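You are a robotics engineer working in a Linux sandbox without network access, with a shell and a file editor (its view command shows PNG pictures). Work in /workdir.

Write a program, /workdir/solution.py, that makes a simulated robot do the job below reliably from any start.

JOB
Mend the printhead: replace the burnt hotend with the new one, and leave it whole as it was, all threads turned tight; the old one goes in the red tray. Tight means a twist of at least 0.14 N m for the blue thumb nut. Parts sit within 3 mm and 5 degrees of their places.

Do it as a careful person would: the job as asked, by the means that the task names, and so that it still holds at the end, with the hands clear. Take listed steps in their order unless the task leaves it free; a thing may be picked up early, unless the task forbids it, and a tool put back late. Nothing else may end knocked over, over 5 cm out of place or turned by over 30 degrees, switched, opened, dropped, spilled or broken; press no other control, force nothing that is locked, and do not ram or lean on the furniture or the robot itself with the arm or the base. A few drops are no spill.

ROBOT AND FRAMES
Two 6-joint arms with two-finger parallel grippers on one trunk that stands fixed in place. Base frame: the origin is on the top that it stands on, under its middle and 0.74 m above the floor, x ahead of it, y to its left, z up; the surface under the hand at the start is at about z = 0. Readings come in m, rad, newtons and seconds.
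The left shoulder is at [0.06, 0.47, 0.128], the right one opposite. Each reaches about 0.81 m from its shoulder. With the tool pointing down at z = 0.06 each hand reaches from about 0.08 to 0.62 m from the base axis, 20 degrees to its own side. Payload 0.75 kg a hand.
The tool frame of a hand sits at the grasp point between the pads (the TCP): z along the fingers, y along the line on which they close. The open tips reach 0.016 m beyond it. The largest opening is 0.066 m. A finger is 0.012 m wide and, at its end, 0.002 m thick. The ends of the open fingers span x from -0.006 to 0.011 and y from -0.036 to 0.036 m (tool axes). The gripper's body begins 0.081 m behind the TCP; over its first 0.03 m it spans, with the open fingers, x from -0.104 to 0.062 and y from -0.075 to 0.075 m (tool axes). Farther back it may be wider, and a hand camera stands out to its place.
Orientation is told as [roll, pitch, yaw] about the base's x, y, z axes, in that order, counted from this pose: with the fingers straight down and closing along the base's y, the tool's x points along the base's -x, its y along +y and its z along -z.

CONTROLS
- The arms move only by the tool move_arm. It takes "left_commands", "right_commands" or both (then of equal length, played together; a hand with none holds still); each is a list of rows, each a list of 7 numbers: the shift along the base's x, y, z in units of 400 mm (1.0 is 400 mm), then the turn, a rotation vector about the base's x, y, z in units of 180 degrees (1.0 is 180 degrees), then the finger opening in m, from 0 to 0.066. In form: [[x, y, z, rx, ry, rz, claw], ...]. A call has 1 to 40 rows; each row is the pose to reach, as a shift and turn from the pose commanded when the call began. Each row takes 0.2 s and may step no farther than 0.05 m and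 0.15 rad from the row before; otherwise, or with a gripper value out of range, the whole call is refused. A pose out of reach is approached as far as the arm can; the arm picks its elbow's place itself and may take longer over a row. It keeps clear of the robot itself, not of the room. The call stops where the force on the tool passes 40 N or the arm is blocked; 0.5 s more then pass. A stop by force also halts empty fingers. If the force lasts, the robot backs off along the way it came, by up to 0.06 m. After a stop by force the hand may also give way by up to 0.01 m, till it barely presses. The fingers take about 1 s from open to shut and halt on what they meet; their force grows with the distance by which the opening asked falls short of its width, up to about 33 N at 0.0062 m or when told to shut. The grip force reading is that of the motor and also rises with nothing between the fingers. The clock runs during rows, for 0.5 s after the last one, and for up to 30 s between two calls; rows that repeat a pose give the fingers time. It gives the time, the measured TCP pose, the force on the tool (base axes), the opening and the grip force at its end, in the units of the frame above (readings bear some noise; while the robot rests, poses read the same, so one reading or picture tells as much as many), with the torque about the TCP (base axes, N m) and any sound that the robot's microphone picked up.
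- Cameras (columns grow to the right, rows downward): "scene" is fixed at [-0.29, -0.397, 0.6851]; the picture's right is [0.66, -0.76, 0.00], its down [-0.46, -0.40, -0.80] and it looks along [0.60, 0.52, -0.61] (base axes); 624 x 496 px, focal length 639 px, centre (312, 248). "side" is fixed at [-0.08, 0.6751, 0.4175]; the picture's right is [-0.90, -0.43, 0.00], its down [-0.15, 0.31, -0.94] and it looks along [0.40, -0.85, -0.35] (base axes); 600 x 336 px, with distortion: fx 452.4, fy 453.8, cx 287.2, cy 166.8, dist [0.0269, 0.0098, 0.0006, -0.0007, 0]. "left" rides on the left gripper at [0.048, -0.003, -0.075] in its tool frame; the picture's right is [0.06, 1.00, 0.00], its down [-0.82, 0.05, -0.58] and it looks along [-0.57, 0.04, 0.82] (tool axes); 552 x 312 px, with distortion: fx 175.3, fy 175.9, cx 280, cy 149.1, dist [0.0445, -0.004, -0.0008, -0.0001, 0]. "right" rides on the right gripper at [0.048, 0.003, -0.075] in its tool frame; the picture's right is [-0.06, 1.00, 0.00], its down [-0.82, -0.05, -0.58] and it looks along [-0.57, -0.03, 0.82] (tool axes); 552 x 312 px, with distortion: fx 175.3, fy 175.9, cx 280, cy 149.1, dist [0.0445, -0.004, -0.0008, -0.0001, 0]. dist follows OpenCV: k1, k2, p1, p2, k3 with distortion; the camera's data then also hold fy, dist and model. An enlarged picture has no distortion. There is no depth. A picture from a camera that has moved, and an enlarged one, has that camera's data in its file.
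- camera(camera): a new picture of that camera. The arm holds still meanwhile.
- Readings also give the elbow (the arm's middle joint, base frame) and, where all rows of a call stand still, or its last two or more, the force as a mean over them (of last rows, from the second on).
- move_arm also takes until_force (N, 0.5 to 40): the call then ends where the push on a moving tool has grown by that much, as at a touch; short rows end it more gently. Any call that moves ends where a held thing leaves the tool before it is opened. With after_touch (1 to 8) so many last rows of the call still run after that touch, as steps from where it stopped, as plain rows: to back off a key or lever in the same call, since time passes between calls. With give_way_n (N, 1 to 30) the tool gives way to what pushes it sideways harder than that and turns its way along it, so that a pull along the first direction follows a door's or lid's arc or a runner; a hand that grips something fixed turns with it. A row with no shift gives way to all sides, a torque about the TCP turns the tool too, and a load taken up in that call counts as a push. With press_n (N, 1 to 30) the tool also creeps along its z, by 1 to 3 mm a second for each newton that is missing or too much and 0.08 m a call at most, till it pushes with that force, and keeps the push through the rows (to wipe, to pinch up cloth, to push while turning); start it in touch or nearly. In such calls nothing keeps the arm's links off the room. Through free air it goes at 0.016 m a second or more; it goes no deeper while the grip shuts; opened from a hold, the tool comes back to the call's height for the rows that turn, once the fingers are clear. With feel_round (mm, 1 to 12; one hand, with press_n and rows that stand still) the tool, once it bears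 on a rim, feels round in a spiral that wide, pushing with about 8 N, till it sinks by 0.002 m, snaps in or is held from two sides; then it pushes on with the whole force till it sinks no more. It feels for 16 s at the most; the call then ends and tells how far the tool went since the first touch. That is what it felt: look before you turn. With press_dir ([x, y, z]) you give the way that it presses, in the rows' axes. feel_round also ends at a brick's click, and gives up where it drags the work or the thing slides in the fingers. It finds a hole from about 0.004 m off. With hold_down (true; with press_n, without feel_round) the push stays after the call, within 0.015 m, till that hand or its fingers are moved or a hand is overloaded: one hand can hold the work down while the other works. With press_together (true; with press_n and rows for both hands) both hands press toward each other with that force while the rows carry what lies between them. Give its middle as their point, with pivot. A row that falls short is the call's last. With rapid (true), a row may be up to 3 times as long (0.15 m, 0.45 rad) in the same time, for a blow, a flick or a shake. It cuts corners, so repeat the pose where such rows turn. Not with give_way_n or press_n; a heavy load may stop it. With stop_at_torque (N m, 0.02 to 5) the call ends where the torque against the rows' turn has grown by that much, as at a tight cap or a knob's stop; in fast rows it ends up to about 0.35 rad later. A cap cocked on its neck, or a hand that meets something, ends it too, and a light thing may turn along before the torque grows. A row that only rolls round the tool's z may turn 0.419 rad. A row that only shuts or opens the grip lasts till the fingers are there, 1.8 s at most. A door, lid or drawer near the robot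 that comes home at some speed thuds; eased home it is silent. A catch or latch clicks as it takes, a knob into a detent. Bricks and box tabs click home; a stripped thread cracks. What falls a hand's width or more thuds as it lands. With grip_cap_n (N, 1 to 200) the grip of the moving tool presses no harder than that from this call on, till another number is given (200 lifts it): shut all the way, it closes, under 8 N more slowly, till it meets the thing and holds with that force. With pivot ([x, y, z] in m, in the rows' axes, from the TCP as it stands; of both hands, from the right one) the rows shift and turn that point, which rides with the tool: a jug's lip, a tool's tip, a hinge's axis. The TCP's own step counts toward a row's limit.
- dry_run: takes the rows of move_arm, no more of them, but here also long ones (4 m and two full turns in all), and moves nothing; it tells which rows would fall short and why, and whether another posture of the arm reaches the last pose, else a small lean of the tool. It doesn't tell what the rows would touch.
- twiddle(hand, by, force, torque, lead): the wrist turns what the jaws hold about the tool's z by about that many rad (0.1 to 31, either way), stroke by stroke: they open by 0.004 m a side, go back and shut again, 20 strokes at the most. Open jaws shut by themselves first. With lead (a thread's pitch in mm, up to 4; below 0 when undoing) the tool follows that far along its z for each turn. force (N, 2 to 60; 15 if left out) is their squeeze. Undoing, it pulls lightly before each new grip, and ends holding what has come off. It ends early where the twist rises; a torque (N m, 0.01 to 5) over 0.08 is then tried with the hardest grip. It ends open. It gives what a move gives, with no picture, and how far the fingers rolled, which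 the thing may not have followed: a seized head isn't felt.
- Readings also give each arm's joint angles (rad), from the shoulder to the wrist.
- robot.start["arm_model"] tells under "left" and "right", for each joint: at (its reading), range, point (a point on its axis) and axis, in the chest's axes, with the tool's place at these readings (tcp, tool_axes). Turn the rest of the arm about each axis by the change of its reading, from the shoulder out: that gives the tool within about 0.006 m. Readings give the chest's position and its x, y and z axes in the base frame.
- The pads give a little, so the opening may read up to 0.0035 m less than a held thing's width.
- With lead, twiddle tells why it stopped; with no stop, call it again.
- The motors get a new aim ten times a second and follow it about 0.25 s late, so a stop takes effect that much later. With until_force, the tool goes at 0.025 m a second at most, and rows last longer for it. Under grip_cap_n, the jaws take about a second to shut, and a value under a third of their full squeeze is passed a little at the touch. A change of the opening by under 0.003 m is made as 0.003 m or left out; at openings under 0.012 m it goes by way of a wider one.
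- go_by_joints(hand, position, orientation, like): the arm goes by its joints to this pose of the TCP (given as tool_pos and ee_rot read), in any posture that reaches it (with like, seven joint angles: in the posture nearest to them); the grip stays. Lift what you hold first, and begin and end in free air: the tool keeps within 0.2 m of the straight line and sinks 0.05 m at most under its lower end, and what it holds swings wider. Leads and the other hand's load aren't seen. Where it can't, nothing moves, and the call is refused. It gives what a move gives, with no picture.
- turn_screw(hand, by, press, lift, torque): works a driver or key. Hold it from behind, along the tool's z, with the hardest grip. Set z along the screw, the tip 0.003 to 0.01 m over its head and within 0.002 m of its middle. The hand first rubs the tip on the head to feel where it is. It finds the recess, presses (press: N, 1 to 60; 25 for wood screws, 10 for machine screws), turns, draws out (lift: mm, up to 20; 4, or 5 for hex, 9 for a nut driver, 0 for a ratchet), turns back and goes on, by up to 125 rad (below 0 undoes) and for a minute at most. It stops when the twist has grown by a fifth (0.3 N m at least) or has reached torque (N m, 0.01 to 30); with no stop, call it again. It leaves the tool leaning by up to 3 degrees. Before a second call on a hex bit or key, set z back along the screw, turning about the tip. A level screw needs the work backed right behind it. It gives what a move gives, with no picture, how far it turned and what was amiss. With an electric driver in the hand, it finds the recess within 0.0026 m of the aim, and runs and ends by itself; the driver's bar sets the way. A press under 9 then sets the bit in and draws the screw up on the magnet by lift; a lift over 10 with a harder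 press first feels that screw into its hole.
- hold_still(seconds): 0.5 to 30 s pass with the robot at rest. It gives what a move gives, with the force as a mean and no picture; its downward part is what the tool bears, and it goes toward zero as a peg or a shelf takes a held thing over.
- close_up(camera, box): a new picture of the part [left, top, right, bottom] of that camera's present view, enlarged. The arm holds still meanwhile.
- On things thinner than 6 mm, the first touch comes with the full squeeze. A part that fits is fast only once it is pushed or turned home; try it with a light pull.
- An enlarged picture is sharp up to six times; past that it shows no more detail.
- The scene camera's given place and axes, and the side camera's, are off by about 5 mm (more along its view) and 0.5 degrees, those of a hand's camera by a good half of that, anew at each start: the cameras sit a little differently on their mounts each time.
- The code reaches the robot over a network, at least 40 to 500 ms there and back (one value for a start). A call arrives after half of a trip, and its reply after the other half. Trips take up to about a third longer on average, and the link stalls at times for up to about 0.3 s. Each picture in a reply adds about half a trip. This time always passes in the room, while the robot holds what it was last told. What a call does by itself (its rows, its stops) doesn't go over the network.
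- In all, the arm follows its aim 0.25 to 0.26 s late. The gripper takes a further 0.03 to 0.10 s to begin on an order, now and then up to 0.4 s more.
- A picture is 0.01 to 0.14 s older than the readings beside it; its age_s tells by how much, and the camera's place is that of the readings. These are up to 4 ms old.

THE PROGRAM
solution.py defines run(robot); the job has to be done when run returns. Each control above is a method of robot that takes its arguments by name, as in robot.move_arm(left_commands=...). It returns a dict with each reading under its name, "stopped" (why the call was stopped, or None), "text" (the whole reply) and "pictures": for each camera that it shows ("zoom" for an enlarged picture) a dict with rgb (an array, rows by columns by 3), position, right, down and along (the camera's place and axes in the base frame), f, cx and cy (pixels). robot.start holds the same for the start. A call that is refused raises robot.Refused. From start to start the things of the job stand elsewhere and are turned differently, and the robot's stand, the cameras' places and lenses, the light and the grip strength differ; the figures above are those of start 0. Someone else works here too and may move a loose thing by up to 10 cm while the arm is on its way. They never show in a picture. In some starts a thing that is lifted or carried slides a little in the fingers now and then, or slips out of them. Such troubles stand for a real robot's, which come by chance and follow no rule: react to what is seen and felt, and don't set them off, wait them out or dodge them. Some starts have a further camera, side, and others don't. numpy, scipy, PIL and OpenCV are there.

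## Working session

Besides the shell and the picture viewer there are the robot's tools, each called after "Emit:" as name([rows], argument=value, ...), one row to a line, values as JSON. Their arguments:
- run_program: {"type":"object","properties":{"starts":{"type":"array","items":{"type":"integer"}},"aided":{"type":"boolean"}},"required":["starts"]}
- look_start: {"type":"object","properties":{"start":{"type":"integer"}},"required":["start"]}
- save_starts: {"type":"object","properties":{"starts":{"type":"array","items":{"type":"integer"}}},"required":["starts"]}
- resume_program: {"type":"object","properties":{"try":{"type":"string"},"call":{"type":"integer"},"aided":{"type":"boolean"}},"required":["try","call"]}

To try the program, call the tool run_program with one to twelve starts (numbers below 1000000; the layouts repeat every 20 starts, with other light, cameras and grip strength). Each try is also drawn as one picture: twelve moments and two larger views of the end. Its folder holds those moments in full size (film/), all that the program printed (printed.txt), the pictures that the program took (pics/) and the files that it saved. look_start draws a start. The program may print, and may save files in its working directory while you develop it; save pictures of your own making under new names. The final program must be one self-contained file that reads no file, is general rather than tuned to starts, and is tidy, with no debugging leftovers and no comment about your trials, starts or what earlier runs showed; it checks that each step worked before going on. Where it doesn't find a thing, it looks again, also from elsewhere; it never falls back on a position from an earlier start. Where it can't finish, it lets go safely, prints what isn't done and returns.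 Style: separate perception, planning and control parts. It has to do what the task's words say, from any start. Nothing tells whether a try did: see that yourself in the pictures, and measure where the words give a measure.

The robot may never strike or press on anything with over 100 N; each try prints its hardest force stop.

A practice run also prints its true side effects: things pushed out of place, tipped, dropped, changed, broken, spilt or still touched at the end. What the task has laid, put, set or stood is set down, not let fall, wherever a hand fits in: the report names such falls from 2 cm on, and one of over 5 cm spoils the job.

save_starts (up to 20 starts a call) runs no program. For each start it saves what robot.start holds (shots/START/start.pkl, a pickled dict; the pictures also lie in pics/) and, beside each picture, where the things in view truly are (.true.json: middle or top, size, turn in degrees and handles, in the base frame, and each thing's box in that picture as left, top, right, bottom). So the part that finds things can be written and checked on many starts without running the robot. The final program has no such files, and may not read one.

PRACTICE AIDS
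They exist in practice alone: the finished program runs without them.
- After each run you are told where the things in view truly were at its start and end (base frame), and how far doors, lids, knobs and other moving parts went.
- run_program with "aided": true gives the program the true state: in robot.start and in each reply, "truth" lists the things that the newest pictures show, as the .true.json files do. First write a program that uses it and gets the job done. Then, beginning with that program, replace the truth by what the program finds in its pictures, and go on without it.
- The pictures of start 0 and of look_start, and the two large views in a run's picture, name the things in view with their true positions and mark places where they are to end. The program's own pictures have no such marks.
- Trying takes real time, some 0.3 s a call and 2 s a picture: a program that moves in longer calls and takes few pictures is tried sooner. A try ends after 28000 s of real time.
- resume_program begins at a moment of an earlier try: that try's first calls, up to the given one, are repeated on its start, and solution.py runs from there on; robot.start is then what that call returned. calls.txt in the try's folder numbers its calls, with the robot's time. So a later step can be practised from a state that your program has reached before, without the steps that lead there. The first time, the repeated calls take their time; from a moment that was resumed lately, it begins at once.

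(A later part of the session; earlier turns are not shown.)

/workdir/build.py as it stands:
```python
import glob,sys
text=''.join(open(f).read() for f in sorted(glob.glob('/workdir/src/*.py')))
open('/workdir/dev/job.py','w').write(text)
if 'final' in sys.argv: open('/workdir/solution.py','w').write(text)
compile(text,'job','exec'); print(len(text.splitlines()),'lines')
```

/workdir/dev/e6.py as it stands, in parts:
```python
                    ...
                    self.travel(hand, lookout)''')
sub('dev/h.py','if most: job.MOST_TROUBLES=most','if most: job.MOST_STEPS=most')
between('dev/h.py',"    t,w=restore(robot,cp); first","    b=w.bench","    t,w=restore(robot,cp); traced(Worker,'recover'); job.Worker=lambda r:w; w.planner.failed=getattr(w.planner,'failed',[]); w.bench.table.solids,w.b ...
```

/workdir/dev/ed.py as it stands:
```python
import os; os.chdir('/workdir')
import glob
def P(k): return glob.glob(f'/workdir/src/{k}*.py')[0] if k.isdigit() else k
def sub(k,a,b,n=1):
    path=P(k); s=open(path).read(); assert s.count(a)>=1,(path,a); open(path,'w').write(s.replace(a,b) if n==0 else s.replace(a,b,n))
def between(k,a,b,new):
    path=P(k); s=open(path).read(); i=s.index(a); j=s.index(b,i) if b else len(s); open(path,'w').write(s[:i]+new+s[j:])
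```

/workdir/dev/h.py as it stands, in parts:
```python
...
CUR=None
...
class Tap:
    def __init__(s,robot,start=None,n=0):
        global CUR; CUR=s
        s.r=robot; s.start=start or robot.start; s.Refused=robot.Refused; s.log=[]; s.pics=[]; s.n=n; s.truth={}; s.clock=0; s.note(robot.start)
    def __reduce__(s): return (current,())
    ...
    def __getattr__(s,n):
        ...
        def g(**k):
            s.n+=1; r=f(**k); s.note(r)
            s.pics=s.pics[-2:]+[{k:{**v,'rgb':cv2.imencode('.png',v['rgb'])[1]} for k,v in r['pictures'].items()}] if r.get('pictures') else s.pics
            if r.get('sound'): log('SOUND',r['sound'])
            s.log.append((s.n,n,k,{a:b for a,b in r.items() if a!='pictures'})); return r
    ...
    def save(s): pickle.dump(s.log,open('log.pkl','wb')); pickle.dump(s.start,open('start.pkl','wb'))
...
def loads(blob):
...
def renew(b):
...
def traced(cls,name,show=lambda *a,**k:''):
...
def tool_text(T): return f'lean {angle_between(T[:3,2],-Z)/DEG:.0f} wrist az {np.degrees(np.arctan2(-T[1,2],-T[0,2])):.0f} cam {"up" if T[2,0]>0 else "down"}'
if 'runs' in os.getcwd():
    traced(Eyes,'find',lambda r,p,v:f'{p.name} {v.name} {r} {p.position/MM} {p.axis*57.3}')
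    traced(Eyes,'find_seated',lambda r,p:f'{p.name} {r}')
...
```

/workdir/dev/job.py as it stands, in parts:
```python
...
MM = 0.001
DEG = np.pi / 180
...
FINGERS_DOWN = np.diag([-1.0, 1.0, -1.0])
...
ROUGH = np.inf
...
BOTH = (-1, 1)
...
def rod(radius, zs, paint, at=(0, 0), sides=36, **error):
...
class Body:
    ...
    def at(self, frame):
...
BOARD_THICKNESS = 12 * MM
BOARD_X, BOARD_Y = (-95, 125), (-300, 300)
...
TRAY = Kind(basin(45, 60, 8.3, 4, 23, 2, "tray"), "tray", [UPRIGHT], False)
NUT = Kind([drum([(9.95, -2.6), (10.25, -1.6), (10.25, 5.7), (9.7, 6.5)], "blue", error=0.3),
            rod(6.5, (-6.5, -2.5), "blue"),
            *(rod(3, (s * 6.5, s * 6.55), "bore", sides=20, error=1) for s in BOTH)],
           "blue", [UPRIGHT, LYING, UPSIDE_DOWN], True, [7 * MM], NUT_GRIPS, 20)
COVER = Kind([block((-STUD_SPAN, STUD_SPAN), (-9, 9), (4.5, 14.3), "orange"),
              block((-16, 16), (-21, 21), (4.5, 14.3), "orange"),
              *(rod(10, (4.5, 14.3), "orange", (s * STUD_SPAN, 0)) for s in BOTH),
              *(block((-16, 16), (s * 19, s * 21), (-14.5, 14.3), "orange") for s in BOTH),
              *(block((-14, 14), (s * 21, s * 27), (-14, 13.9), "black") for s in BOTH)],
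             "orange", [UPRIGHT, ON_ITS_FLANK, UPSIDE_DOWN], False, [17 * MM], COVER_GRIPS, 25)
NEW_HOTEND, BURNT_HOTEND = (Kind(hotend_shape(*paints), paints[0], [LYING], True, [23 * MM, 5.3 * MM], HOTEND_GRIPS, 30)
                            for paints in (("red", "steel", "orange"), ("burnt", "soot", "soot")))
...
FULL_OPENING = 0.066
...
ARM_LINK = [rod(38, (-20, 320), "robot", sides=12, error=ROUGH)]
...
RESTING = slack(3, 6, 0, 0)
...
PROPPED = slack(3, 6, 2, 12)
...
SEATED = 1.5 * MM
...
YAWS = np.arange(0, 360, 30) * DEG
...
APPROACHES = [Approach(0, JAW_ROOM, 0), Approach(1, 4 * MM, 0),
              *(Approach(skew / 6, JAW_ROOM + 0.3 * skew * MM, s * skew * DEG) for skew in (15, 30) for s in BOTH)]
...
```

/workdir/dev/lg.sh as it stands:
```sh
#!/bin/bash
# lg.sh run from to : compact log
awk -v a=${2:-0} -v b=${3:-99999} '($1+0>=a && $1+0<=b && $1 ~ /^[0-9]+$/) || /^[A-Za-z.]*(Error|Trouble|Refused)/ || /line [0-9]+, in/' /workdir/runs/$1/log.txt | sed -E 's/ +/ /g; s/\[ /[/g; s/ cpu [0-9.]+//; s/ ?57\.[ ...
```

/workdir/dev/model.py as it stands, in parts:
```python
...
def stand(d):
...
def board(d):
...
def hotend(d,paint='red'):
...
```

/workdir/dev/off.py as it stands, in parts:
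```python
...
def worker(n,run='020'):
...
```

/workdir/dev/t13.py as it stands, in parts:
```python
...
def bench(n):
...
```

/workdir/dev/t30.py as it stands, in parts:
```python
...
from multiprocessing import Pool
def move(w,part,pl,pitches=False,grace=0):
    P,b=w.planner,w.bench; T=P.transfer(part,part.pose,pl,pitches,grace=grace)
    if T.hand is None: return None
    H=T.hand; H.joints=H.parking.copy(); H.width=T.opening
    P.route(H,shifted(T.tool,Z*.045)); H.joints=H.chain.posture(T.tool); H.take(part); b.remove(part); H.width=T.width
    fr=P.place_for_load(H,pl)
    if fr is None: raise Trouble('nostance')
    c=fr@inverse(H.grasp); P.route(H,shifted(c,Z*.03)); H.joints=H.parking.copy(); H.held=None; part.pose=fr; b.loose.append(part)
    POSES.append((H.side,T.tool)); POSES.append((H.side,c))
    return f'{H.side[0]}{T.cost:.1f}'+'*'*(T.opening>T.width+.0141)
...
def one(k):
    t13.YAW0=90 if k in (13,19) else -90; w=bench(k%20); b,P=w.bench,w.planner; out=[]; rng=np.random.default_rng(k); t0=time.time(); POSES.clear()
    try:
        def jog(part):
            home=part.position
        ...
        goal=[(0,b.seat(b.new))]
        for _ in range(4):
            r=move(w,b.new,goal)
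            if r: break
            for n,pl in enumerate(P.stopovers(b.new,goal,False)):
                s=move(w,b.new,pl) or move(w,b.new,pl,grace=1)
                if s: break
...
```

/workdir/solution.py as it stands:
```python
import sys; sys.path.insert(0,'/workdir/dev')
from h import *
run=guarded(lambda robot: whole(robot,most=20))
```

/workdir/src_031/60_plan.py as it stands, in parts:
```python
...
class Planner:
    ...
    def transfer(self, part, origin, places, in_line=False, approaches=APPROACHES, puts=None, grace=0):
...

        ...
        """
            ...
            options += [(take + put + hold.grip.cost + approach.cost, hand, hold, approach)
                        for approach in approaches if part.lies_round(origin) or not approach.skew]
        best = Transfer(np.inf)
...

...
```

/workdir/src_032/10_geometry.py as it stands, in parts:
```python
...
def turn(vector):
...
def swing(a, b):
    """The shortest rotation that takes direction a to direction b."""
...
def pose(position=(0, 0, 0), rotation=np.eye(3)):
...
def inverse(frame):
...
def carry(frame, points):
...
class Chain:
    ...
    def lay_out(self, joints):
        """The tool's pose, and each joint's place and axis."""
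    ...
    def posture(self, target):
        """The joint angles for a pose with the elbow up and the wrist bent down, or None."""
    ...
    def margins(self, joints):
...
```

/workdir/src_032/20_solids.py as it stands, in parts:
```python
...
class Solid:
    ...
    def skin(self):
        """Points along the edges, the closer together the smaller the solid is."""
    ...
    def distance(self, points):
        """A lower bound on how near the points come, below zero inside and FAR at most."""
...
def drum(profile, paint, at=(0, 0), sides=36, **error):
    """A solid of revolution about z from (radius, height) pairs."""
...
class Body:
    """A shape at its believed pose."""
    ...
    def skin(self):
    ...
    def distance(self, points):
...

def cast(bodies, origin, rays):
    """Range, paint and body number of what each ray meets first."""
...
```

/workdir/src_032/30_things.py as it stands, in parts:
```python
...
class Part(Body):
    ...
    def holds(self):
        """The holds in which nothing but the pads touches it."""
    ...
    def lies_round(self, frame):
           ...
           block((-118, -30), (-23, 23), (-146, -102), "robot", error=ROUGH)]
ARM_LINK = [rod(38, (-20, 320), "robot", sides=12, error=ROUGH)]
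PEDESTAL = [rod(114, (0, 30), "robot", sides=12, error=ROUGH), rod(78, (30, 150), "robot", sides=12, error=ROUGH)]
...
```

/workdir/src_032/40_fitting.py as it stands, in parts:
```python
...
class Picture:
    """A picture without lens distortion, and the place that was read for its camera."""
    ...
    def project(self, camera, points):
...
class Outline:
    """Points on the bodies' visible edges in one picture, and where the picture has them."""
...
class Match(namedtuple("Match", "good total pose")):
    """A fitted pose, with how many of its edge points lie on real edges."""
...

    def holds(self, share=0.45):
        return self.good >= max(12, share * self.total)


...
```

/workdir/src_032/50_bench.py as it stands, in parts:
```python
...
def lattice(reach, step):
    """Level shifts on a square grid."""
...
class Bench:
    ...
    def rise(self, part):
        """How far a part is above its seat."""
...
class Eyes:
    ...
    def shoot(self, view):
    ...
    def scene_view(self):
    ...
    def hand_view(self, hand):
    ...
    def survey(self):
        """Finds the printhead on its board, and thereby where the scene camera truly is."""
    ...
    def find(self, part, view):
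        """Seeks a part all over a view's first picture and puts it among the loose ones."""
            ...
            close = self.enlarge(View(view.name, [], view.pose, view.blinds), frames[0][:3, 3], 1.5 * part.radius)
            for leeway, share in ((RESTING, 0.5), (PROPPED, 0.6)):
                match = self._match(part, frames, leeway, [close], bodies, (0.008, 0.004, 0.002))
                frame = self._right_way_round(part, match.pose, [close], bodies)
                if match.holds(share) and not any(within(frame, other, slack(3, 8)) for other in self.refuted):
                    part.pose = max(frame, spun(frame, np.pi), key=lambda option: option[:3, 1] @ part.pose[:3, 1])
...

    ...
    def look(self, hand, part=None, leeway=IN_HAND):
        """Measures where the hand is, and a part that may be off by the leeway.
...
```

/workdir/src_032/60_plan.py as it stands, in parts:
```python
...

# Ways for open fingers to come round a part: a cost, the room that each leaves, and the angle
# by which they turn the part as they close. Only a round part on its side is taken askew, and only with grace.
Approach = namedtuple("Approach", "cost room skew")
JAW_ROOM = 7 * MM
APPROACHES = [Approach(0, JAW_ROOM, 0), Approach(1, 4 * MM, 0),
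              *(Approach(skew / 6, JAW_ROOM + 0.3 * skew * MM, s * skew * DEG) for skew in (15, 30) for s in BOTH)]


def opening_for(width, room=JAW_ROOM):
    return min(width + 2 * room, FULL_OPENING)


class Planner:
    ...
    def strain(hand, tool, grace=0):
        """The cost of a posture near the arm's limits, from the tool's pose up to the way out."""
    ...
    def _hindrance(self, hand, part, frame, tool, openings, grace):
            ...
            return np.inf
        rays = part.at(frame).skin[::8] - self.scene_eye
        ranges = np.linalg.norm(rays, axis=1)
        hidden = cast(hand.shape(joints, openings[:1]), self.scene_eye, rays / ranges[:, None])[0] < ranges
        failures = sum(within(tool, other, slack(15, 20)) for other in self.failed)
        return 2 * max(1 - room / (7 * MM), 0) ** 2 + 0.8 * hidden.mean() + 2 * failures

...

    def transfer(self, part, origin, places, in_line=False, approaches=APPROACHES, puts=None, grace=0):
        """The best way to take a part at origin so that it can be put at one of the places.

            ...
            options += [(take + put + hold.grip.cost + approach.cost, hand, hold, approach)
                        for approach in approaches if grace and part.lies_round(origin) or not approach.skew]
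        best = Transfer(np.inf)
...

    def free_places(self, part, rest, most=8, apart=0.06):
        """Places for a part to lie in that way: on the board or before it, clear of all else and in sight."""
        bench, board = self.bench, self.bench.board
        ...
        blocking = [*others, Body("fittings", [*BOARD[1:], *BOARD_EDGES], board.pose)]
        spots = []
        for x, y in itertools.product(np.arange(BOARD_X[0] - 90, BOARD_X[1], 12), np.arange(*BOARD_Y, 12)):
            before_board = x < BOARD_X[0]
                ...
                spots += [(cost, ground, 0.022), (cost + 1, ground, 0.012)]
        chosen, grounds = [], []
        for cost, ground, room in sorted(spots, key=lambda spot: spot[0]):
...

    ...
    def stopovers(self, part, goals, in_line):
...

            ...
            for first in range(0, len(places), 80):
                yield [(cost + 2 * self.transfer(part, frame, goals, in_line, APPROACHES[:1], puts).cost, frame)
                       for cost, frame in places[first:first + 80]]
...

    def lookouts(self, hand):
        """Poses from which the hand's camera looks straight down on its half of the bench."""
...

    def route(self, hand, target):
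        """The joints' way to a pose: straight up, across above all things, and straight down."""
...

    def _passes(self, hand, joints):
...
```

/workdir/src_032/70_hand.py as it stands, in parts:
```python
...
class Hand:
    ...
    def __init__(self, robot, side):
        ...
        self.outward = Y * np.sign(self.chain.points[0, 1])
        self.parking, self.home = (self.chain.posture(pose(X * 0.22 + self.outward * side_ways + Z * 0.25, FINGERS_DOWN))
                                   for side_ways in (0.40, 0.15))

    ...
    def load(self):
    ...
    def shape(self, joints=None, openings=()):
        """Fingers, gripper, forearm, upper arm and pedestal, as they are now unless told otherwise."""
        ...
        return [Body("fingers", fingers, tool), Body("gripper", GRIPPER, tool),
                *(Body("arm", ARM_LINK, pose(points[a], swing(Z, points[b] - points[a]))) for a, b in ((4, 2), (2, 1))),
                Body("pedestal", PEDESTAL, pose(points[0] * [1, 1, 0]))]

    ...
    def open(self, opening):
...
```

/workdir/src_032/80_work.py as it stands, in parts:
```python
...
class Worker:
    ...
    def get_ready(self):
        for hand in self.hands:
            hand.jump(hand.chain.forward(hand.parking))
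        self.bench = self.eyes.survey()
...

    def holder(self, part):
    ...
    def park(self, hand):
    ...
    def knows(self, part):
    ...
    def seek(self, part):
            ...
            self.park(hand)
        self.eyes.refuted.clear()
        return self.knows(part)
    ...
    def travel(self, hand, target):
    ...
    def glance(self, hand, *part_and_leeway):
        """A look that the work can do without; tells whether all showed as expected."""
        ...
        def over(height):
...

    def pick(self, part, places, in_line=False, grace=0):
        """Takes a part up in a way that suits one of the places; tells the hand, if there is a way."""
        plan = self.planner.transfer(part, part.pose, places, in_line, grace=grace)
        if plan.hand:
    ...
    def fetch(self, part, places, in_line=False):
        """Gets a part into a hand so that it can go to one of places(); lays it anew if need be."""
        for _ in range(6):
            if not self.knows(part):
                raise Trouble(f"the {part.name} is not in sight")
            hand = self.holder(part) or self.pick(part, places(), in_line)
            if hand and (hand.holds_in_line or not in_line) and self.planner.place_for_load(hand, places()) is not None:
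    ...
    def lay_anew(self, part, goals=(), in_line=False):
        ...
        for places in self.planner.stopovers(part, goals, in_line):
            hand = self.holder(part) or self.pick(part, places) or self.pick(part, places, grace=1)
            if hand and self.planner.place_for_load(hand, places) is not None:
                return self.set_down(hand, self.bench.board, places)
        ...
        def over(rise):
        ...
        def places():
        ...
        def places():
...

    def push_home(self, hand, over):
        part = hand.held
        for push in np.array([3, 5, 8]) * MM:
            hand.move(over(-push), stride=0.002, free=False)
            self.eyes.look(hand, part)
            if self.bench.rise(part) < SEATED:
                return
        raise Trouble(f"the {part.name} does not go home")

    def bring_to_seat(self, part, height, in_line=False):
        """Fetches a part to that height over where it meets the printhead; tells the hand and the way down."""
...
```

```bash
cd /workdir/dev; python3 - <<'E'
from ed import *
between('60',"    def lookouts(","    def route(",'''    def lookouts(self, hand, near):
        """Poses from which the hand's camera sees its half of the bench, first what is near a point."""
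        spots = lattice(0.24, 0.03) + X * 0.19 + hand.outward * 0.2 + Z * 0.02
        sights = []
        for shift, yaw in itertools.product(lattice(0.12, 0.12), YAWS):
            tool = pose(X * 0.24 + hand.outward * 0.19 + Z * 0.23 + shift, turn(Z * yaw) @ FINGERS_DOWN)
            if self.strain(hand, tool) < np.inf and self._passes(hand, hand.chain.posture(tool)):
                camera = tool @ hand.mount
                right, down, along = carry(inverse(camera), spots).T
                above_fingers = (np.abs(right) < 0.9 * along) & (np.abs(down + 0.5 * along) < 0.25 * along)
                sights.append((tool, above_fingers & ~hidden(spots, camera[:3, 3], self.bench.bodies)))
        worth = np.exp(-np.linalg.norm(spots - near, axis=1) / 0.15)
        for _ in range(5 if sights else 0):
            tool, seen = max(sights, key=lambda sight: worth @ sight[1])
            worth *= np.where(seen, 0.05, 1)
            yield tool

''')
sub('20',"""def cast(bodies, origin, rays):""","""def hidden(points, eye, bodies):
    \"\"\"Which of the points the bodies hide from the eye.\"\"\"
    ranges = np.linalg.norm(points - eye, axis=1)
    return cast(bodies, eye, (points - eye) / ranges[:, None])[0] < ranges


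def cast(bodies, origin, rays):""")
between('60',"        rays = part.at(frame).skin[::8]","        failures =","""        unseen = hidden(part.at(frame).skin[::8], self.scene_eye, hand.shape(joints, openings[:1])).mean()
""")
sub('60',"0.8 * hidden.mean()","0.8 * unseen")
between('60',"        spots = []\n        for x, y in itertools.product(np.arange(BOARD_X[0] - 90","        chosen, grounds = [], []",'''        grid = np.array(list(itertools.product(np.arange(BOARD_X[0] - 90, BOARD_X[1], 12), np.arange(*BOARD_Y, 12), [0])))
        points = carry(board.pose, grid * MM - Z * BOARD_THICKNESS * (grid[:, :1] < BOARD_X[0]))
        costs = np.linalg.norm((points - 0.3 * part.position - 0.7 * bench.stand.position)[:, :2], axis=1) / 0.15
        costs += np.maximum(0.17 - points[:, 0], 0) / 0.03 + np.maximum(grid[:, 0] - 70, 0) / 30
        costs += 2 * hidden(points, self.scene_eye, others)
        if bench.new in bench.loose and part is not bench.new:
            costs += 2 * np.maximum(1 - np.linalg.norm(points - bench.new.position, axis=1) / 0.15, 0)
        spots = [spot for cost, point in zip(costs, points)
                 if all(body.distance([point + Z * 4 * MM]) > 0.02 for body in blocking)
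                 for spot in ((cost, point, 0.022), (cost + 1, point, 0.012))]
''')
sub('60','''"""Places for a part to lie in that way: on the board or before it, clear of all else and in sight."""''','''"""Places for a part to lie in that way, on the board or before it and clear of all else.

        The best are near, in sight, and away from the robot's foot, the board's far edge and the new hotend.
        """''')
# approaches
between('60',"# Ways for open fingers","\n\ndef opening_for",'''# Ways for open fingers to come round a part: a cost, the room that each leaves, and the angle
# by which they turn the part as they close. Only a round part on its side is taken askew.
Approach = namedtuple("Approach", "cost room skew")
JAW_ROOM = 7 * MM
STRAIGHT = [Approach(0, JAW_ROOM, 0), Approach(1, 4 * MM, 0)]
ASKEW = [Approach(skew / 6, JAW_ROOM + 0.3 * skew * MM, s * skew * DEG) for skew in (15, 30) for s in BOTH]
''')
sub('60',"approaches=APPROACHES,","approaches=STRAIGHT,")
sub('60',"if grace and part.lies_round(origin) or not","if part.lies_round(origin) or not")
sub('60',"APPROACHES[:1], puts","STRAIGHT[:1], puts")
sub('80',"def pick(self, part, places, in_line=False, grace=0):","def pick(self, part, places, **how):")
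sub('80',"self.planner.transfer(part, part.pose, places, in_line, grace=grace)","self.planner.transfer(part, part.pose, places, **how)")
sub('80',"""        for _ in range(6):
            if not self.knows(part):""","""        for attempt in range(6):
            if not self.knows(part):""")
sub('80',"self.holder(part) or self.pick(part, places(), in_line)","self.holder(part) or self.pick(part, places(), in_line=in_line, grace=min(attempt, 1))")
sub('80',"""            hand = self.holder(part) or self.pick(part, places) or self.pick(part, places, grace=1)
""","""            hand = (self.holder(part) or self.pick(part, places)
                    or self.pick(part, places, approaches=STRAIGHT + ASKEW, grace=1))
""")
between('80',"        for hand in self.hands:\n            for lookout in","        self.eyes.refuted.clear()","""        for hand in sorted(self.hands, key=lambda hand: -hand.outward @ part.position):
            for lookout in self.planner.lookouts(hand, part.position):
                if hand.held or self.knows(part):
                    break
                self.travel(hand, lookout)
                self.glance(hand)
                self.eyes.find(part, self.eyes.shoot(self.eyes.hand_view(hand)))
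            self.park(hand)
""")
between('80',"    def push_home(","    def bring_to_seat(",'''    def push_home(self, hand, over):
        """Pushes the held part harder and harder toward its seat, till it is seen there."""
        for push in np.array([3, 5, 8]) * MM:
            hand.move(over(-push), stride=0.002, free=False)
            self.eyes.look(hand, hand.held)
            if self.bench.rise(hand.held) < SEATED:
                return

''')
sub('dev/t30.py',"def move(w,part,pl,pitches=False,grace=0):","def move(w,part,pl,pitches=False,**k):")
sub('dev/t30.py',"pitches,grace=grace)","pitches,**k)")
sub('dev/t30.py',"move(w,b.new,pl,grace=1)","move(w,b.new,pl,grace=1,approaches=STRAIGHT+ASKEW)")
sub('dev/t30.py',"""for _ in range(4):
            r=move(w,b.new,goal)""","""for att in range(4):
            r=move(w,b.new,goal,grace=min(att,1))""")
E
cd ..; python3 build.py; cd dev; export OMP_NUM_THREADS=1 OPENBLAS_NUM_THREADS=1; cat > t44.py <<'E'
from t30 import *
t13.YAW0=-90; w=bench(11); b,P=w.bench,w.planner
for H,near in ((w.hands[0],np.array([.06,.28,0])),(w.hands[1],np.array([.25,-.1,0]))):
    t0=time.time()
    for T in P.lookouts(H,near): print(H.side,T[:3,3]/MM,round(np.degrees(np.arctan2(T[1,0],T[0,0]))),end='; ')
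    print(round(time.time()-t0,1))
E
python3 t44.py; ./lg.sh 032_start114 690 800 | grep -B6 -A3 TROUBLE | cut -c1-170
```

```text
2003 lines
left [120. 310. 230.] 120; left [120. 310. 230.] -120; left [240. 190. 230.] 90; left [240.  70. 230.] -90; left [240. 310. 230.] -120; 0.8
right [ 240. -190.  230.] -30; right [ 240. -190.  230.] 30; right [ 240. -190.  230.] -90; right [240. -70. 230.] 90; right [ 120. -310.  230.] -120; 0.7
 715 890 <wind> 0.25 fr 0.04 11 12 13 12 13 10 10 11 10 26 21 24 -> 0.21
 720 894 r (234/240) corr 0.5 | nut [(124/136)/(10/10)] at [0.4 -38.3 96.9] z[-1.4 1.3] T[0 -38 96] y-75 t0 tool [3.2 0.7 14.7] w34.3
 722 897 <wind> 0.12 fr 0.04 29 -> 0.24
 727 908 == screw_on nut
 727 908 <reach> left nut lean 50 wrist az 70 cam down open 43
 731 945 l (260/305) corr 1.2 | nut [(87/130)/(28/45)] at [43.8 111.2 8.3] z[-31.2 -48.1 -0.2] T[43 109 7] y-73 t0 tool [36. 5. 37.2] w43.4
 731 945 TROUBLE the nut does not lie as it seemed to
 734 953 <recover>
 740 953 == screw_on nut
 740 953 <reach> left nut lean 0 wrist az -125 cam up open 34
```

```bash
cd /workdir/dev; ./lg.sh 032_start114 0 742 | grep -E "<gone>|<find>|TROUBLE|SOUND" | cut -c1-150; ./lg.sh 032_start114 330 400 | cut -c1-150 | head -24
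```

```text
 6 4 <find> tray scene True [257.2 -188. 12. ] [0. 0.]
 8 4 <find> new hotend scene False [269.1 16.1 74.5] [0. 0.]
 10 4 <find> new hotend scene False [269.1 16.1 74.5] [0. 0.]
 17 25 <find> new hotend left True [218. 204. 22.9] [36.8 43.9 0. ]
 125 169 <gone> new hotend
 128 169 <find> new hotend scene False [218. 204. 22.9] [36.8 43.9 0. ]
 130 169 <find> new hotend scene False [218. 204. 22.9] [36.8 43.9 0. ]
 134 178 <find> new hotend left True [219. 203. 22.9] [35.8 44.7 0. ]
 212 294 TROUBLE the arm stopped: stopped in row 35 (left hand): the held thing left the tool; the commanded pose is now the measured one
 221 300 <gone> new hotend
 225 300 <find> new hotend scene False [219. 203. 22.9] [35.8 44.7 0. ]
 227 300 <find> new hotend scene False [219. 203. 22.9] [35.8 44.7 0. ]
 232 312 <find> new hotend left True [228.2 -134.2 46.9] [48.9 20.1 22.1]
 236 321 <find> nut scene True [312.1 126.1 22.2] [29.4 49.2 0. ]
 278 395 <gone> new hotend
 280 395 <gone> fan cover
 282 395 <find> fan cover scene False [317.1 197.1 26.3] [0.1 -0.2]
 283 395 <find> fan cover scene False [317.1 197.1 26.3] [0.1 -0.2]
 287 401 <find> fan cover left True [317. 197.6 26.5] [-0. -0.]
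 290 409 <find> new hotend scene False [228.2 -134.2 46.9] [48.9 20.1 22.1]
 292 409 <find> new hotend scene False [228.2 -134.2 46.9] [48.9 20.1 22.1]
 296 418 <find> new hotend left True [218.9 202.8 22.9] [35.8 44.7 -0. ]
 337 475 <gone> fan cover
 338 475 <gone> new hotend
 341 475 <find> fan cover scene False [317. 197.6 26.5] [-0. -0.]
 342 475 <find> fan cover scene False [317. 197.6 26.5] [-0. -0.]
 346 482 <find> fan cover left True [316.9 197.7 26.5] [-0. -0.]
 349 489 <find> new hotend scene False [218.9 202.8 22.9] [35.8 44.7 -0. ]
 350 489 <find> new hotend scene False [218.9 202.8 22.9] [35.8 44.7 -0. ]
 354 498 <find> new hotend left True [218.7 203.7 22.9] [35.8 44.7 0. ]
 394 565 <gone> fan cover
 397 565 <find> fan cover scene False [316.9 197.7 26.5] [-0. -0.]
 398 565 <find> fan cover scene False [316.9 197.7 26.5] [-0. -0.]
 401 575 <find> fan cover left False [316.9 197.7 26.5] [-0. -0.]
 406 588 <find> fan cover left True [318.3 197.6 26.5] [0. -0.]
 460 648 TROUBLE the new hotend does not go home
 515 683 <gone> fan cover
 517 683 <find> fan cover scene False [317.1 197.3 26.5] [0. -0.]
 518 683 <find> fan cover scene False [317.1 197.3 26.5] [0. -0.]
 522 690 <find> fan cover left True [317. 197.5 26.5] [-0. -0.]
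 731 945 TROUBLE the nut does not lie as it seemed to
 332 468 r (106/109) corr 1.6 | burnt hotend [(93/81)/(51/52)] at [-7.5 -201.7 14.1] z[29.1 -49.4 0.4] T[-9 -200 15] y30 t90 tool [13.9 -6.6 44.8] w34
 337 475 <gone> fan cover
 338 475 <gone> new hotend
 340 475 <find_seated> fan cover False
 341 475 <find> fan cover scene False [317. 197.6 26.5] [-0. -0.]
 342 475 <find> fan cover scene False [317. 197.6 26.5] [-0. -0.]
 344 482 l (205/234) corr 0.3 w66.1
 346 482 <find> fan cover left True [316.9 197.7 26.5] [-0. -0.]
 348 489 <find_seated> new hotend False
 349 489 <find> new hotend scene False [218.9 202.8 22.9] [35.8 44.7 -0. ]
 350 489 <find> new hotend scene False [218.9 202.8 22.9] [35.8 44.7 -0. ]
 352 498 l (206/228) corr 0.3 w66.1
 354 498 <find> new hotend left True [218.7 203.7 22.9] [35.8 44.7 0. ]
 355 505 == build_in new hotend
 355 505 <reach> left new hotend lean 15 wrist az -129 cam up open 24
 359 531 l (174/214) corr 4.6 | new hotend [(117/121)/(79/86)] at [-56.4 184.3 10.4] z[35. 45.4 0.8] T[-56 185 11] y142 t90 tool [13.6 3.4 56.4] w25.5
 364 536 l (174/183) corr 0.5 | new hotend [(129/136)/(71/80)] at [-56.5 184.3 10.1] z[35. 45.4 0.8] T[-56 185 11] y142 t90 tool [20.6 0.4 20.2] w25.5
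 370 540 l (196/203) corr 0.7 | new hotend [(133/139)/(75/83)] at [-57.5 186.3 29.1] z[35. 45.4 0.6] T[-56 187 30] y142 t89 tool [22. 0.1 15.6] w14.3
 374 546 l (416/484) corr 2.3 | new hotend [(132/140)/(39/42)] at [-27.9 109.9 62.1] z[57.3 -0. 1.2] T[-28 110 62] y90 t90 tool [22. 0.1 15.5] w14.3
 379 550 l (352/393) corr 0.6 | new hotend [(132/139)/(30/30)] at [-30.1 107.7 15.9] z[57.3 0. 1.1] T[-30 108 16] y90 t91 tool [22. 0.2 15.7] w14.3
 383 552 l (348/381) corr 0.3 | new hotend [(133/140)/(29/31)] at [-30.4 109.7 10.4] z[57.3 -0.1 1.8] T[-30 109 11] y90 t90 tool [22.2 0.1 15. ] w14.3
 388 556 l (360/420) corr 0.6 | new hotend [(122/131)/(64/65)] at [-30.3 109.7 10.5] z[57.3 -0. 0.2] T[-30 109 11] y90 t90 tool [14.2 3.5 45.7] w28.3
 394 565 <gone> fan cover
 396 565 <find_seated> fan cover False
```

```bash
cd /workdir; python3 - <<'E'
import pickle,json,glob,sys
L=pickle.load(open('runs/032_start114/log.pkl','rb'))
for n,name,k,r in L:
    if n in (236,337,338): print(n,name,k,[(t['name'],t['centre'],t.get('tilt')) for t in r.get('truth',[]) if 'nut' in t['name']])
pics=[n for n,name,k,r in L if name in('camera','close_up')]
fs=sorted(glob.glob('runs/032_start114/pics/*.png'))
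print(len(pics),len(fs))
import os
idx={}
for f in fs:
    d=json.load(open(f.replace('.png','.json')))
print(d.keys())
E
grep -n -E "^(236|337|338|341) " runs/032_start114/calls.txt; ls runs/032_start114/pics | grep scene | grep png | tr '\n' ' '
```

```text
236 close_up {'camera': 'scene', 'box': [179, 286, 283, 369]} [('blue thumb nut', [0.328, 0.129, 0.019], 0), ('blue thumb nut', [0.351, -0.112, 0.019], 0)]
337 close_up {'camera': 'scene', 'box': [146, 301, 250, 384]} [('blue thumb nut', [0.328, 0.129, 0.019], 0), ('blue thumb nut', [0.351, -0.112, 0.019], 0)]
338 close_up {'camera': 'scene', 'box': [183, 329, 287, 412]} [('blue thumb nut', [0.328, 0.129, 0.019], 0), ('blue thumb nut', [0.351, -0.112, 0.019], 0)]
493 497
dict_keys(['position', 'right', 'down', 'along', 'f', 'cx', 'cy', 'age_s'])
236:236 324.0 s close_up
337:337 475.6 s close_up
338:338 475.8 s close_up
341:341 476.3 s camera
000_scene.png 003_scene.png 005_scene.png 007_scene.png 009_scene.png 148_scene.png 150_scene.png 247_scene.png 254_scene.png 256_scene.png 266_scene.png 315_scene.png 316_scene.png 322_scene.png 324_scene.png 376_scene.png 377_scene.png 384_scene.png 385_scene.png 434_scene.png 435_scene.png 504_scene.png 556_scene.png 557_scene.png 778_scene.png 
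```

```bash
cd /workdir; P=runs/032_start114/pics; ls $P | grep png | awk -F_ '($1>=366 && $1<=377) || ($1>=262 && $1<=270)' | tr '\n' ' '; python3 mont.py view/a.png 3 0.8 $P/376_scene.png $P/372_zoom.png $P/267_zoom.png 2>&1 | tail -1
```

```text
262_zoom.png 265_zoom.png 266_scene.png 267_zoom.png 270_left.png 366_zoom.png 367_zoom.png 369_zoom.png 370_zoom.png 371_zoom.png 372_zoom.png 373_zoom.png 374_zoom.png 375_zoom.png 376_scene.png 377_scene.png 
```

View /workdir/view/a.png

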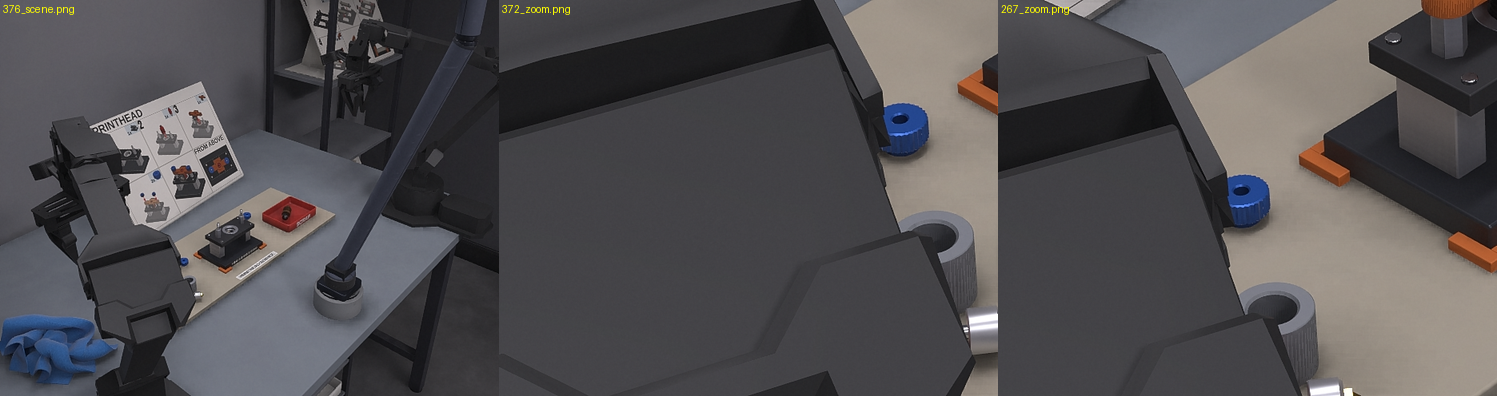

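```bash
cd /workdir; python3 - <<'E'
import pickle,json,glob,sys,numpy as np
seen={}
for f in sorted(glob.glob('runs/0[23]*/pics/000_scene.json'))+sorted(glob.glob('shots/*/pics/000_scene.json')):
    s=f.split('/')[1].split('start')[-1]; d=json.load(open(f)); seen[int(s)]=(np.round(d['position'],2).tolist(),round(d['f']))
print('; '.join(f'{k}:{v[0]}'.replace(' ','') for k,v in sorted(seen.items())))
E
python3 - <<'E'
import sys; sys.path.insert(0,'/workdir/dev')
from h import *
t0=pickle.load(open('/workdir/runs/032_start114/cp_355.pkl','rb')); Tap.note=lambda s,r:None
class R: start=t0[0]; Refused=Exception
t=Tap(R()); w=loads(t0[2]); renew(w.bench)
d=json=__import__('json').load(open('/workdir/runs/032_start114/pics/376_scene.json')); d['rgb']=np.array(Image.open('/workdir/runs/032_start114/pics/376_scene.png').convert('RGB'))
p=Picture(d); im=np.clip((p.rgb/255.)**.55*255,0,255).astype(np.uint8)
for H in w.hands:
    print(H.chain.lay_out(H.parking)[1]/MM)
    for b in H.shape(H.parking):
        for q in p.project(w.eyes.scene_camera,b.skin)[0]:
            if abs(q).max()<2000: cv2.circle(im,(int(q[0]),int(q[1])),0,(0,255,0),-1)
Image.fromarray(im).resize((936,744)).save('/workdir/view/a.png')
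E
```

```text
0:[-0.29,-0.4,0.69]; 1:[-0.02,0.45,0.74]; 2:[-0.1,-0.5,0.72]; 3:[-0.22,0.35,0.78]; 4:[-0.3,0.38,0.6]; 5:[-0.28,-0.39,0.67]; 6:[-0.19,-0.29,0.82]; 7:[-0.33,0.43,0.61]; 8:[-0.23,0.45,0.58]; 9:[-0.02,-0.4,0.86]; 10:[-0.3,0.69,0.9]; 11:[-0.13,0.53,0.79]; 12:[-0.14,-0.42,0.82]; 13:[-0.12,-0.55,0.71]; 14:[-0.08,0.48,0.8]; 15:[-0.22,0.54,0.59]; 16:[0.03,0.46,0.85]; 17:[-0.1,0.45,0.81]; 18:[-0.1,0.52,0.73]; 19:[-0.12,0.68,1.1]; 21:[-0.16,0.47,0.66]; 101:[-0.11,-0.46,0.72]; 103:[-0.21,0.41,0.74]; 106:[-0.09,-0.49,0.74]; 111:[-0.3,-0.5,0.65]; 113:[-0.12,-0.52,0.74]; 114:[-0.45,0.78,0.76]; 115:[-0.18,-0.35,0.79]; 119:[-0.26,-0.54,0.64]
[[ 60.1 470.   79.9]
 [ 60.1 470.  127.9]
 [-52.2 519.1 408.1]
 [129.4 439.7 435.9]
 [220.1 400.  449.7]
 [220.  400.1 345. ]]
[[  60.1 -470.    79.9]
 [  60.1 -470.   127.9]
 [ -52.1 -519.1  408.2]
 [ 129.3 -439.7  435.9]
 [ 220.1 -400.   449.7]
 [ 220.  -400.1  345. ]]
```

View /workdir/view/a.png

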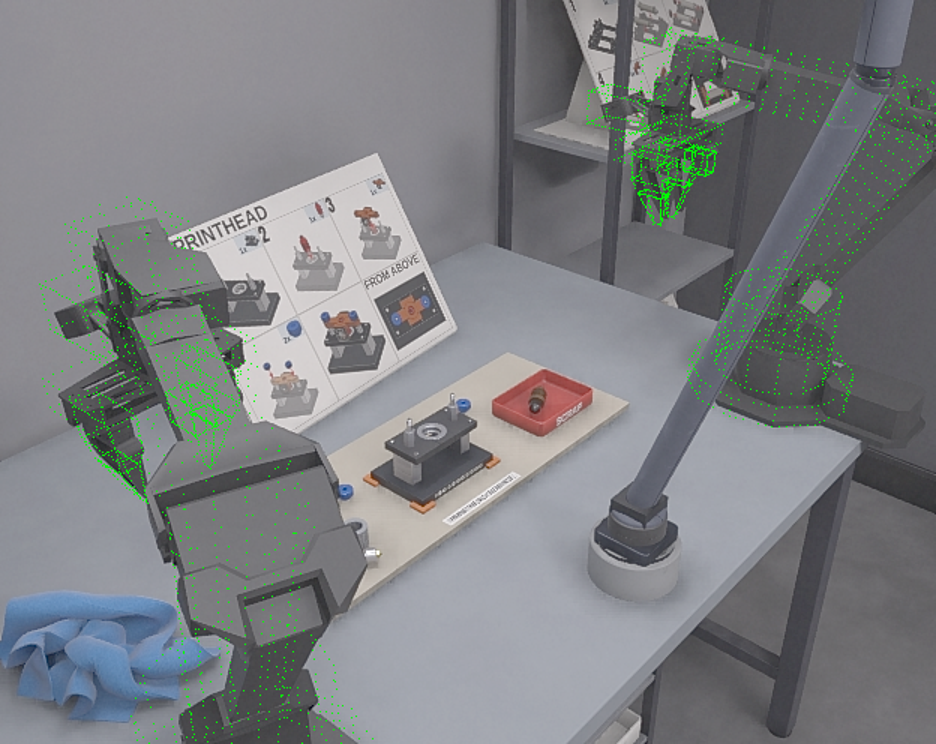

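```bash
cd /workdir/dev; python3 - <<'E'
from ed import *
sub('30','''ARM_LINK = [rod(38, (-20, 320), "robot", sides=12, error=ROUGH)]''','''ARM_LINK = [rod(38, (0, 325), "robot", sides=12, error=ROUGH),
            drum([(45, -55), (70, -25), (70, 70), (38, 130)], "robot", sides=12, error=ROUGH)]''')
sub('70','''*(Body("arm", ARM_LINK, pose(points[a], swing(Z, points[b] - points[a]))) for a, b in ((4, 2), (2, 1))),''','''*(Body("arm", ARM_LINK, pose(points[2], swing(Z, points[end] - points[2]))) for end in (4, 1)),''')
E
cd ..; python3 build.py; cd dev; cat > t45.py <<'E'
from t30 import *
import glob,json
w=bench(11); cams={}
for f in sorted(glob.glob('../runs/0[23]*/pics/000_scene.json'))+sorted(glob.glob('../shots/*/pics/000_scene.json')):
    cams[int(f.split('/')[2].split('start')[-1])]=np.array(json.load(open(f))['position'])
spots=np.array([(x,y,0.02) for x in np.arange(.06,.42,.03) for y in np.arange(-.34,.38,.03)])
res={}
for x,y,z in itertools.product((.1,.22,.3,.37),(.4,.48,.56),(.2,.25)):
    sh=[]
    for H in w.hands:
        q=H.chain.posture(pose(X*x+H.outward*y+Z*z,FINGERS_DOWN))
        if q is None or H.chain.margins(q).min()<.05: break
        sh+=H.shape(q)
    else:
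        res[x,y,z]=np.array([hidden(spots,c,sh).mean() for c in cams.values()]); r=res[x,y,z]
        print(x,y,z,f'{r.mean():.2f} {r.max():.2f} {list(cams)[r.argmax()]}',end=' | ')
best=np.min(list(res.values()),axis=0); print('\nbest',dict(zip(cams,best.round(2).tolist())))
E
python3 t45.py
```

```text
2004 lines
0.1 0.4 0.2 0.10 0.19 13 | 0.1 0.4 0.25 0.10 0.20 18 | 0.1 0.48 0.2 0.06 0.41 114 | 0.1 0.48 0.25 0.08 0.43 114 | 0.1 0.56 0.2 0.34 0.75 15 | 0.1 0.56 0.25 0.34 0.69 15 | 0.22 0.4 0.2 0.06 0.23 114 | 0.22 0.4 0.25 0.05 0.23 114 | 0.22 0.48 0.2 0.09 0.43 15 | 0.22 0.48 0.25 0.09 0.43 15 | 0.22 0.56 0.2 0.16 0.52 15 | 0.22 0.56 0.25 0.16 0.50 15 | 0.3 0.4 0.2 0.06 0.22 10 | 0.3 0.4 0.25 0.06 0.22 13 | 0.3 0.48 0.2 0.07 0.26 13 | 0.3 0.48 0.25 0.08 0.27 13 | 0.3 0.56 0.2 0.08 0.28 13 | 0.3 0.56 0.25 0.09 0.29 13 | 0.37 0.4 0.2 0.05 0.19 19 | 0.37 0.4 0.25 0.05 0.19 19 | 0.37 0.48 0.2 0.04 0.17 19 | 0.37 0.48 0.25 0.05 0.17 19 | 0.37 0.56 0.2 0.03 0.14 10 | 0.37 0.56 0.25 0.03 0.14 19 | 
best {1: 0.0, 13: 0.1, 19: 0.06, 2: 0.03, 3: 0.0, 6: 0.0, 0: 0.0, 11: 0.03, 21: 0.0, 12: 0.0, 4: 0.0, 5: 0.0, 7: 0.0, 10: 0.14, 8: 0.0, 9: 0.0, 14: 0.0, 15: 0.03, 16: 0.0, 17: 0.0, 18: 0.04, 101: 0.0, 103: 0.0, 106: 0.0, 111: 0.0, 113: 0.03, 114: 0.09, 115: 0.0, 119: 0.01}
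```

```bash
cd /workdir/dev; python3 - <<'E'
from ed import *
sub('70','''        self.parking, self.home = (self.chain.posture(pose(X * 0.22 + self.outward * side_ways + Z * 0.25, FINGERS_DOWN))
                                   for side_ways in (0.40, 0.15))''','''        self.parking, self.home = (self.chain.posture(pose(X * ahead + self.outward * aside + Z * 0.25, FINGERS_DOWN))
                                   for ahead, aside in ((0.36, 0.55), (0.22, 0.15)))''')
sub('dev/h.py',"if 'runs' in os.getcwd():\n    traced(Eyes,'find',","""def recorded(name):
    f=getattr(Eyes,name)
    def g(self,*a):
        blob=pickle.dumps((self.bench,self.hands,self.scene_camera,self.refuted,name,a)); CUR.pics=[]; CUR.keep=99
        try: return f(self,*a)
        finally:
            CUR.keep=2; os.makedirs('finds',exist_ok=True); pickle.dump((zlib.compress(blob),CUR.pics,CUR.__dict__.get('lasttruth')),open(f'finds/{CUR.n:04d}_{name}.pkl','wb'))
    setattr(Eyes,name,g)
if 'runs' in os.getcwd():
    for _n in ('find','still_there','find_seated'): recorded(_n)
    traced(Eyes,'find',""")
sub('dev/h.py',"s.pics=s.pics[-2:]+","s.pics=s.pics[-s.keep:]+")
sub('dev/h.py',"s.log=[]; s.pics=[];","s.log=[]; s.pics=[]; s.keep=2;")
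E
cd ..; python3 build.py; P=runs/032_start114/pics;  ls $P | grep png | awk -F_ '($1>=256 && $1<=263)' | tr '\n' ' '; python3 mont.py view/a.png 3 1 $P/260_left.png $P/261_zoom.png $P/262_zoom.png 2>&1 | tail -1
```

```text
2004 lines
256_scene.png 257_zoom.png 259_left.png 260_left.png 261_zoom.png 262_zoom.png 
```

View /workdir/view/a.png

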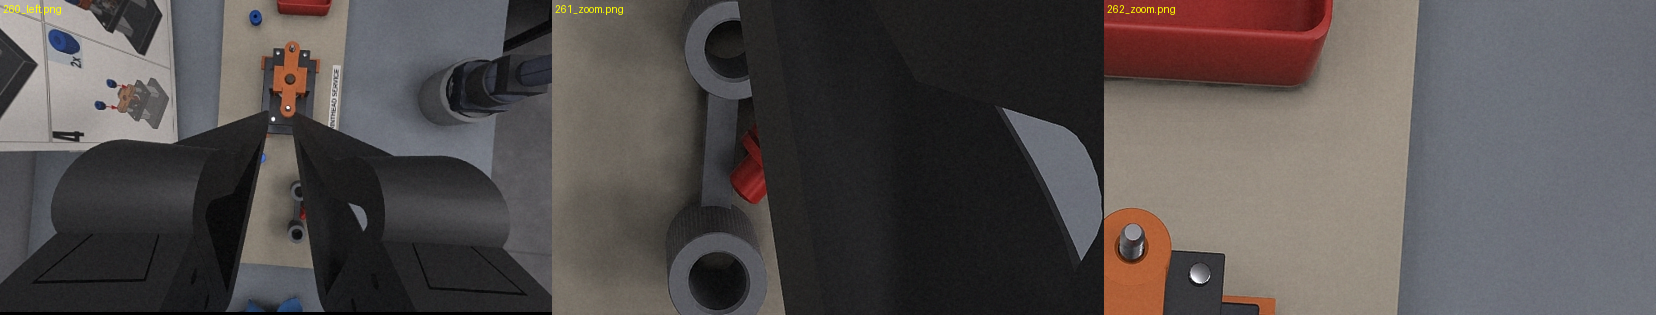

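```bash
cd /workdir/dev; python3 - <<'E'
from ed import *
sub('40','''    def holds(self, share=0.45):
        return self.good >= max(12, share * self.total)''','''    def holds(self, share=0.45, fewest=0):
        return self.good >= max(12, fewest, share * self.total)''')
sub('50','''            for leeway, share in ((RESTING, 0.5), (PROPPED, 0.6)):
''','''            depth = np.linalg.norm(frames[0][:3, 3] - view.position)
            fewest = 2 * part.radius * close.pictures[0].focal[0] / depth / Outline.SPACING
            for leeway, share in ((RESTING, 0.5), (PROPPED, 0.6)):
''')
sub('50',"if match.holds(share) and not any(","if match.holds(share, fewest) and not any(")
sub('80',"""                self.travel(hand, lookout)
""","""                hand.opening = FULL_OPENING
                self.travel(hand, lookout)
""")
E
cd ..; python3 build.py; cd dev; export OMP_NUM_THREADS=1 OPENBLAS_NUM_THREADS=1; python3 -c "
from h import *
print([round(Body('',k.solids,pose()).radius*1000) for k in (NUT,COVER,NEW_HOTEND,TRAY)])"; cat > t46.py <<'E'
from off import *
from multiprocessing import Pool
def one(n):
    r,w=worker(n); b=w.bench=w.eyes.survey(); v=w.eyes.shoot(w.eyes.scene_view()); out=[]
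    _h=Match.holds
    def hh(s,share=.45,fewest=0):
        if fewest: out.append(f'{s.good}/{s.total}>{fewest:.0f}')
        return _h(s,share,fewest)
    Match.holds=hh
    ok=[int(w.eyes.find(p,v)) for p in (b.tray,b.new)]; Match.holds=_h
    return f'{n}{ok} '+' '.join(out[:3])
with Pool(2) as Q: print(' | '.join(Q.map(one,range(20))))
E
time python3 t46.py
```

```text
2007 lines
[13, 50, 33, 103]multiprocessing.pool.RemoteTraceback: 
"""
Traceback (most recent call last):
  File "/workdir/dev/t46.py", line 4, in one
    r,w=worker(n); b=w.bench=w.eyes.survey(); v=w.eyes.shoot(w.eyes.scene_view()); out=[]
        ~~~~~~^^^
  File "/workdir/dev/off.py", line 18, in worker
    r=Tap(Fake(n,run)); w=Worker(r)
          ~~~~^^^^^^^
  File "/workdir/dev/off.py", line 11, in __init__
    s.pic=load(sorted(glob.glob(d+'*scene.png'))[-1]); s.zooms=[load(f) for f in sorted(glob.glob(d+'*zoom*.png'))]
               ~~~~~~~~~~~~~~~~~~~~~~~~~~~~~~~~~^^^^
IndexError: list index out of range
"""

The above exception was the direct cause of the following exception:

Traceback (most recent call last):
  File "/workdir/dev/t46.py", line 12, in <module>
    with Pool(2) as Q: print(' | '.join(Q.map(one,range(20))))
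                                        ~~~~~^^^^^^^^^^^^^^^
IndexError: list index out of range

real	0m6.684s
user	0m12.495s
sys	0m0.220s
```

```bash
cd /workdir/dev; export OMP_NUM_THREADS=1 OPENBLAS_NUM_THREADS=1; sed -i 's/range(20)/(1,2,3,6,13,19)/' t46.py; python3 t46.py
(timeout 3000 python3 t30.py 0 20 > /tmp/t30.txt 2>&1 &) ; sleep 560; cut -c1-120 /tmp/t30.txt
```

```text
1[1, 1] 186/197>73 95/104>49 | 2[1, 1] 148/155>72 121/128>50 | 3[1, 1] 206/231>72 105/105>51 | 6[1, 1] 181/198>70 82/84>40 | 13[1, 0] 111/123>70 31/37>42 29/35>42 | 19[1, 1] 179/194>73 74/75>36
Still running in the background as job /tmp/bash_jobs.1000/06ac6936b5e5 (pid 10031).
```

```bash
cd /workdir/dev; sed -i 's/fewest = 2 \* part.radius/fewest = 1.5 * part.radius/' ../src/50_bench.py; sleep 45; cut -c1-120 /tmp/t30.txt
```

```text
0 N@[-84, 113] y81 C:l2.5 B:r6.7 N:l7.1 29s
1 N@[-13, -114] y29 C:l3.4 B:r6.7 S0:r20.5[79, -240] N:r7.6 51s
2 N@[-28, -93] y-73 C:l2.1 B:r7.4 N:r7.3 29s
3 N@[-55, 177] y31 C:l3.9 B:r6.7 S0:l21.5[19, 156] N:l8.4 50s
4 N@[-65, 106] y-97 C:l3.8 B:r6.5 S0:l19.6[-137, 216] N:l7.0 49s
5 N@[-14, 127] y-136 C:l3.1 B:r7.0 S0:l20.4*[19, 216] N:l7.1 52s
6 N@[-45, 197] y172 C:l3.3 B:r6.7 S0:l19.2[-137, 96] N:l6.5 48s
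7 N@[-16, -116] y140 C:l2.2 B:r6.8 S0:r20.8[79, -240] N:r7.9 44s
8 N@[-78, 187] y5 C:r3.6 B:r6.4 S0:l17.2[7, 120] N:l7.2 46s
9 N@[-89, 110] y32 C:l3.0 B:r7.1 N:l6.9 31s
10 N@[-61, 153] y142 C:l3.6 B:r6.6 S0:l20.4[-137, 156] N:l7.4 50s
11 N@[-159, 8] y-1 C:l3.2 B:r6.8 N:l7.1 33s
12 N@[-137, 173] y-6 C:l2.3 B:r6.9 S0:l17.0[-137, 156] N:l6.5 45s
13 N@[-207, 211] y80 C:l2.5 B:r7.3 S0:l29.3*[-137, 96] N:l6.8 49s
14 N@[-57, 186] y50 C:l3.9 B:r6.6 S0:l21.4[-17, 108] N:l7.5 48s
15 N@[-20, -99] y103 C:l2.0 B:r6.8 S0:r19.9[79, -240] N:r7.6 46s
16 N@[-68, 151] y-107 C:l3.8 B:r6.5 S0:l19.7[-137, 156] N:l7.1 49s
17 N@[-7, 189] y-12 C:l3.7 B:r6.8 S0:l18.9[31, 192] N:l7.4 49s
18 N@[-24, 129] y-134 C:l4.0 B:r6.6 S0:l21.0[19, 132] N:l7.6 50s
19 N@[-131, 47] y126 C:l3.5 B:r6.8 S0:l29.9*[43, 228] N:l7.8 56s
```

```bash
cd /workdir; python3 build.py final; cp -r src src_033
```

```text
2007 lines
```

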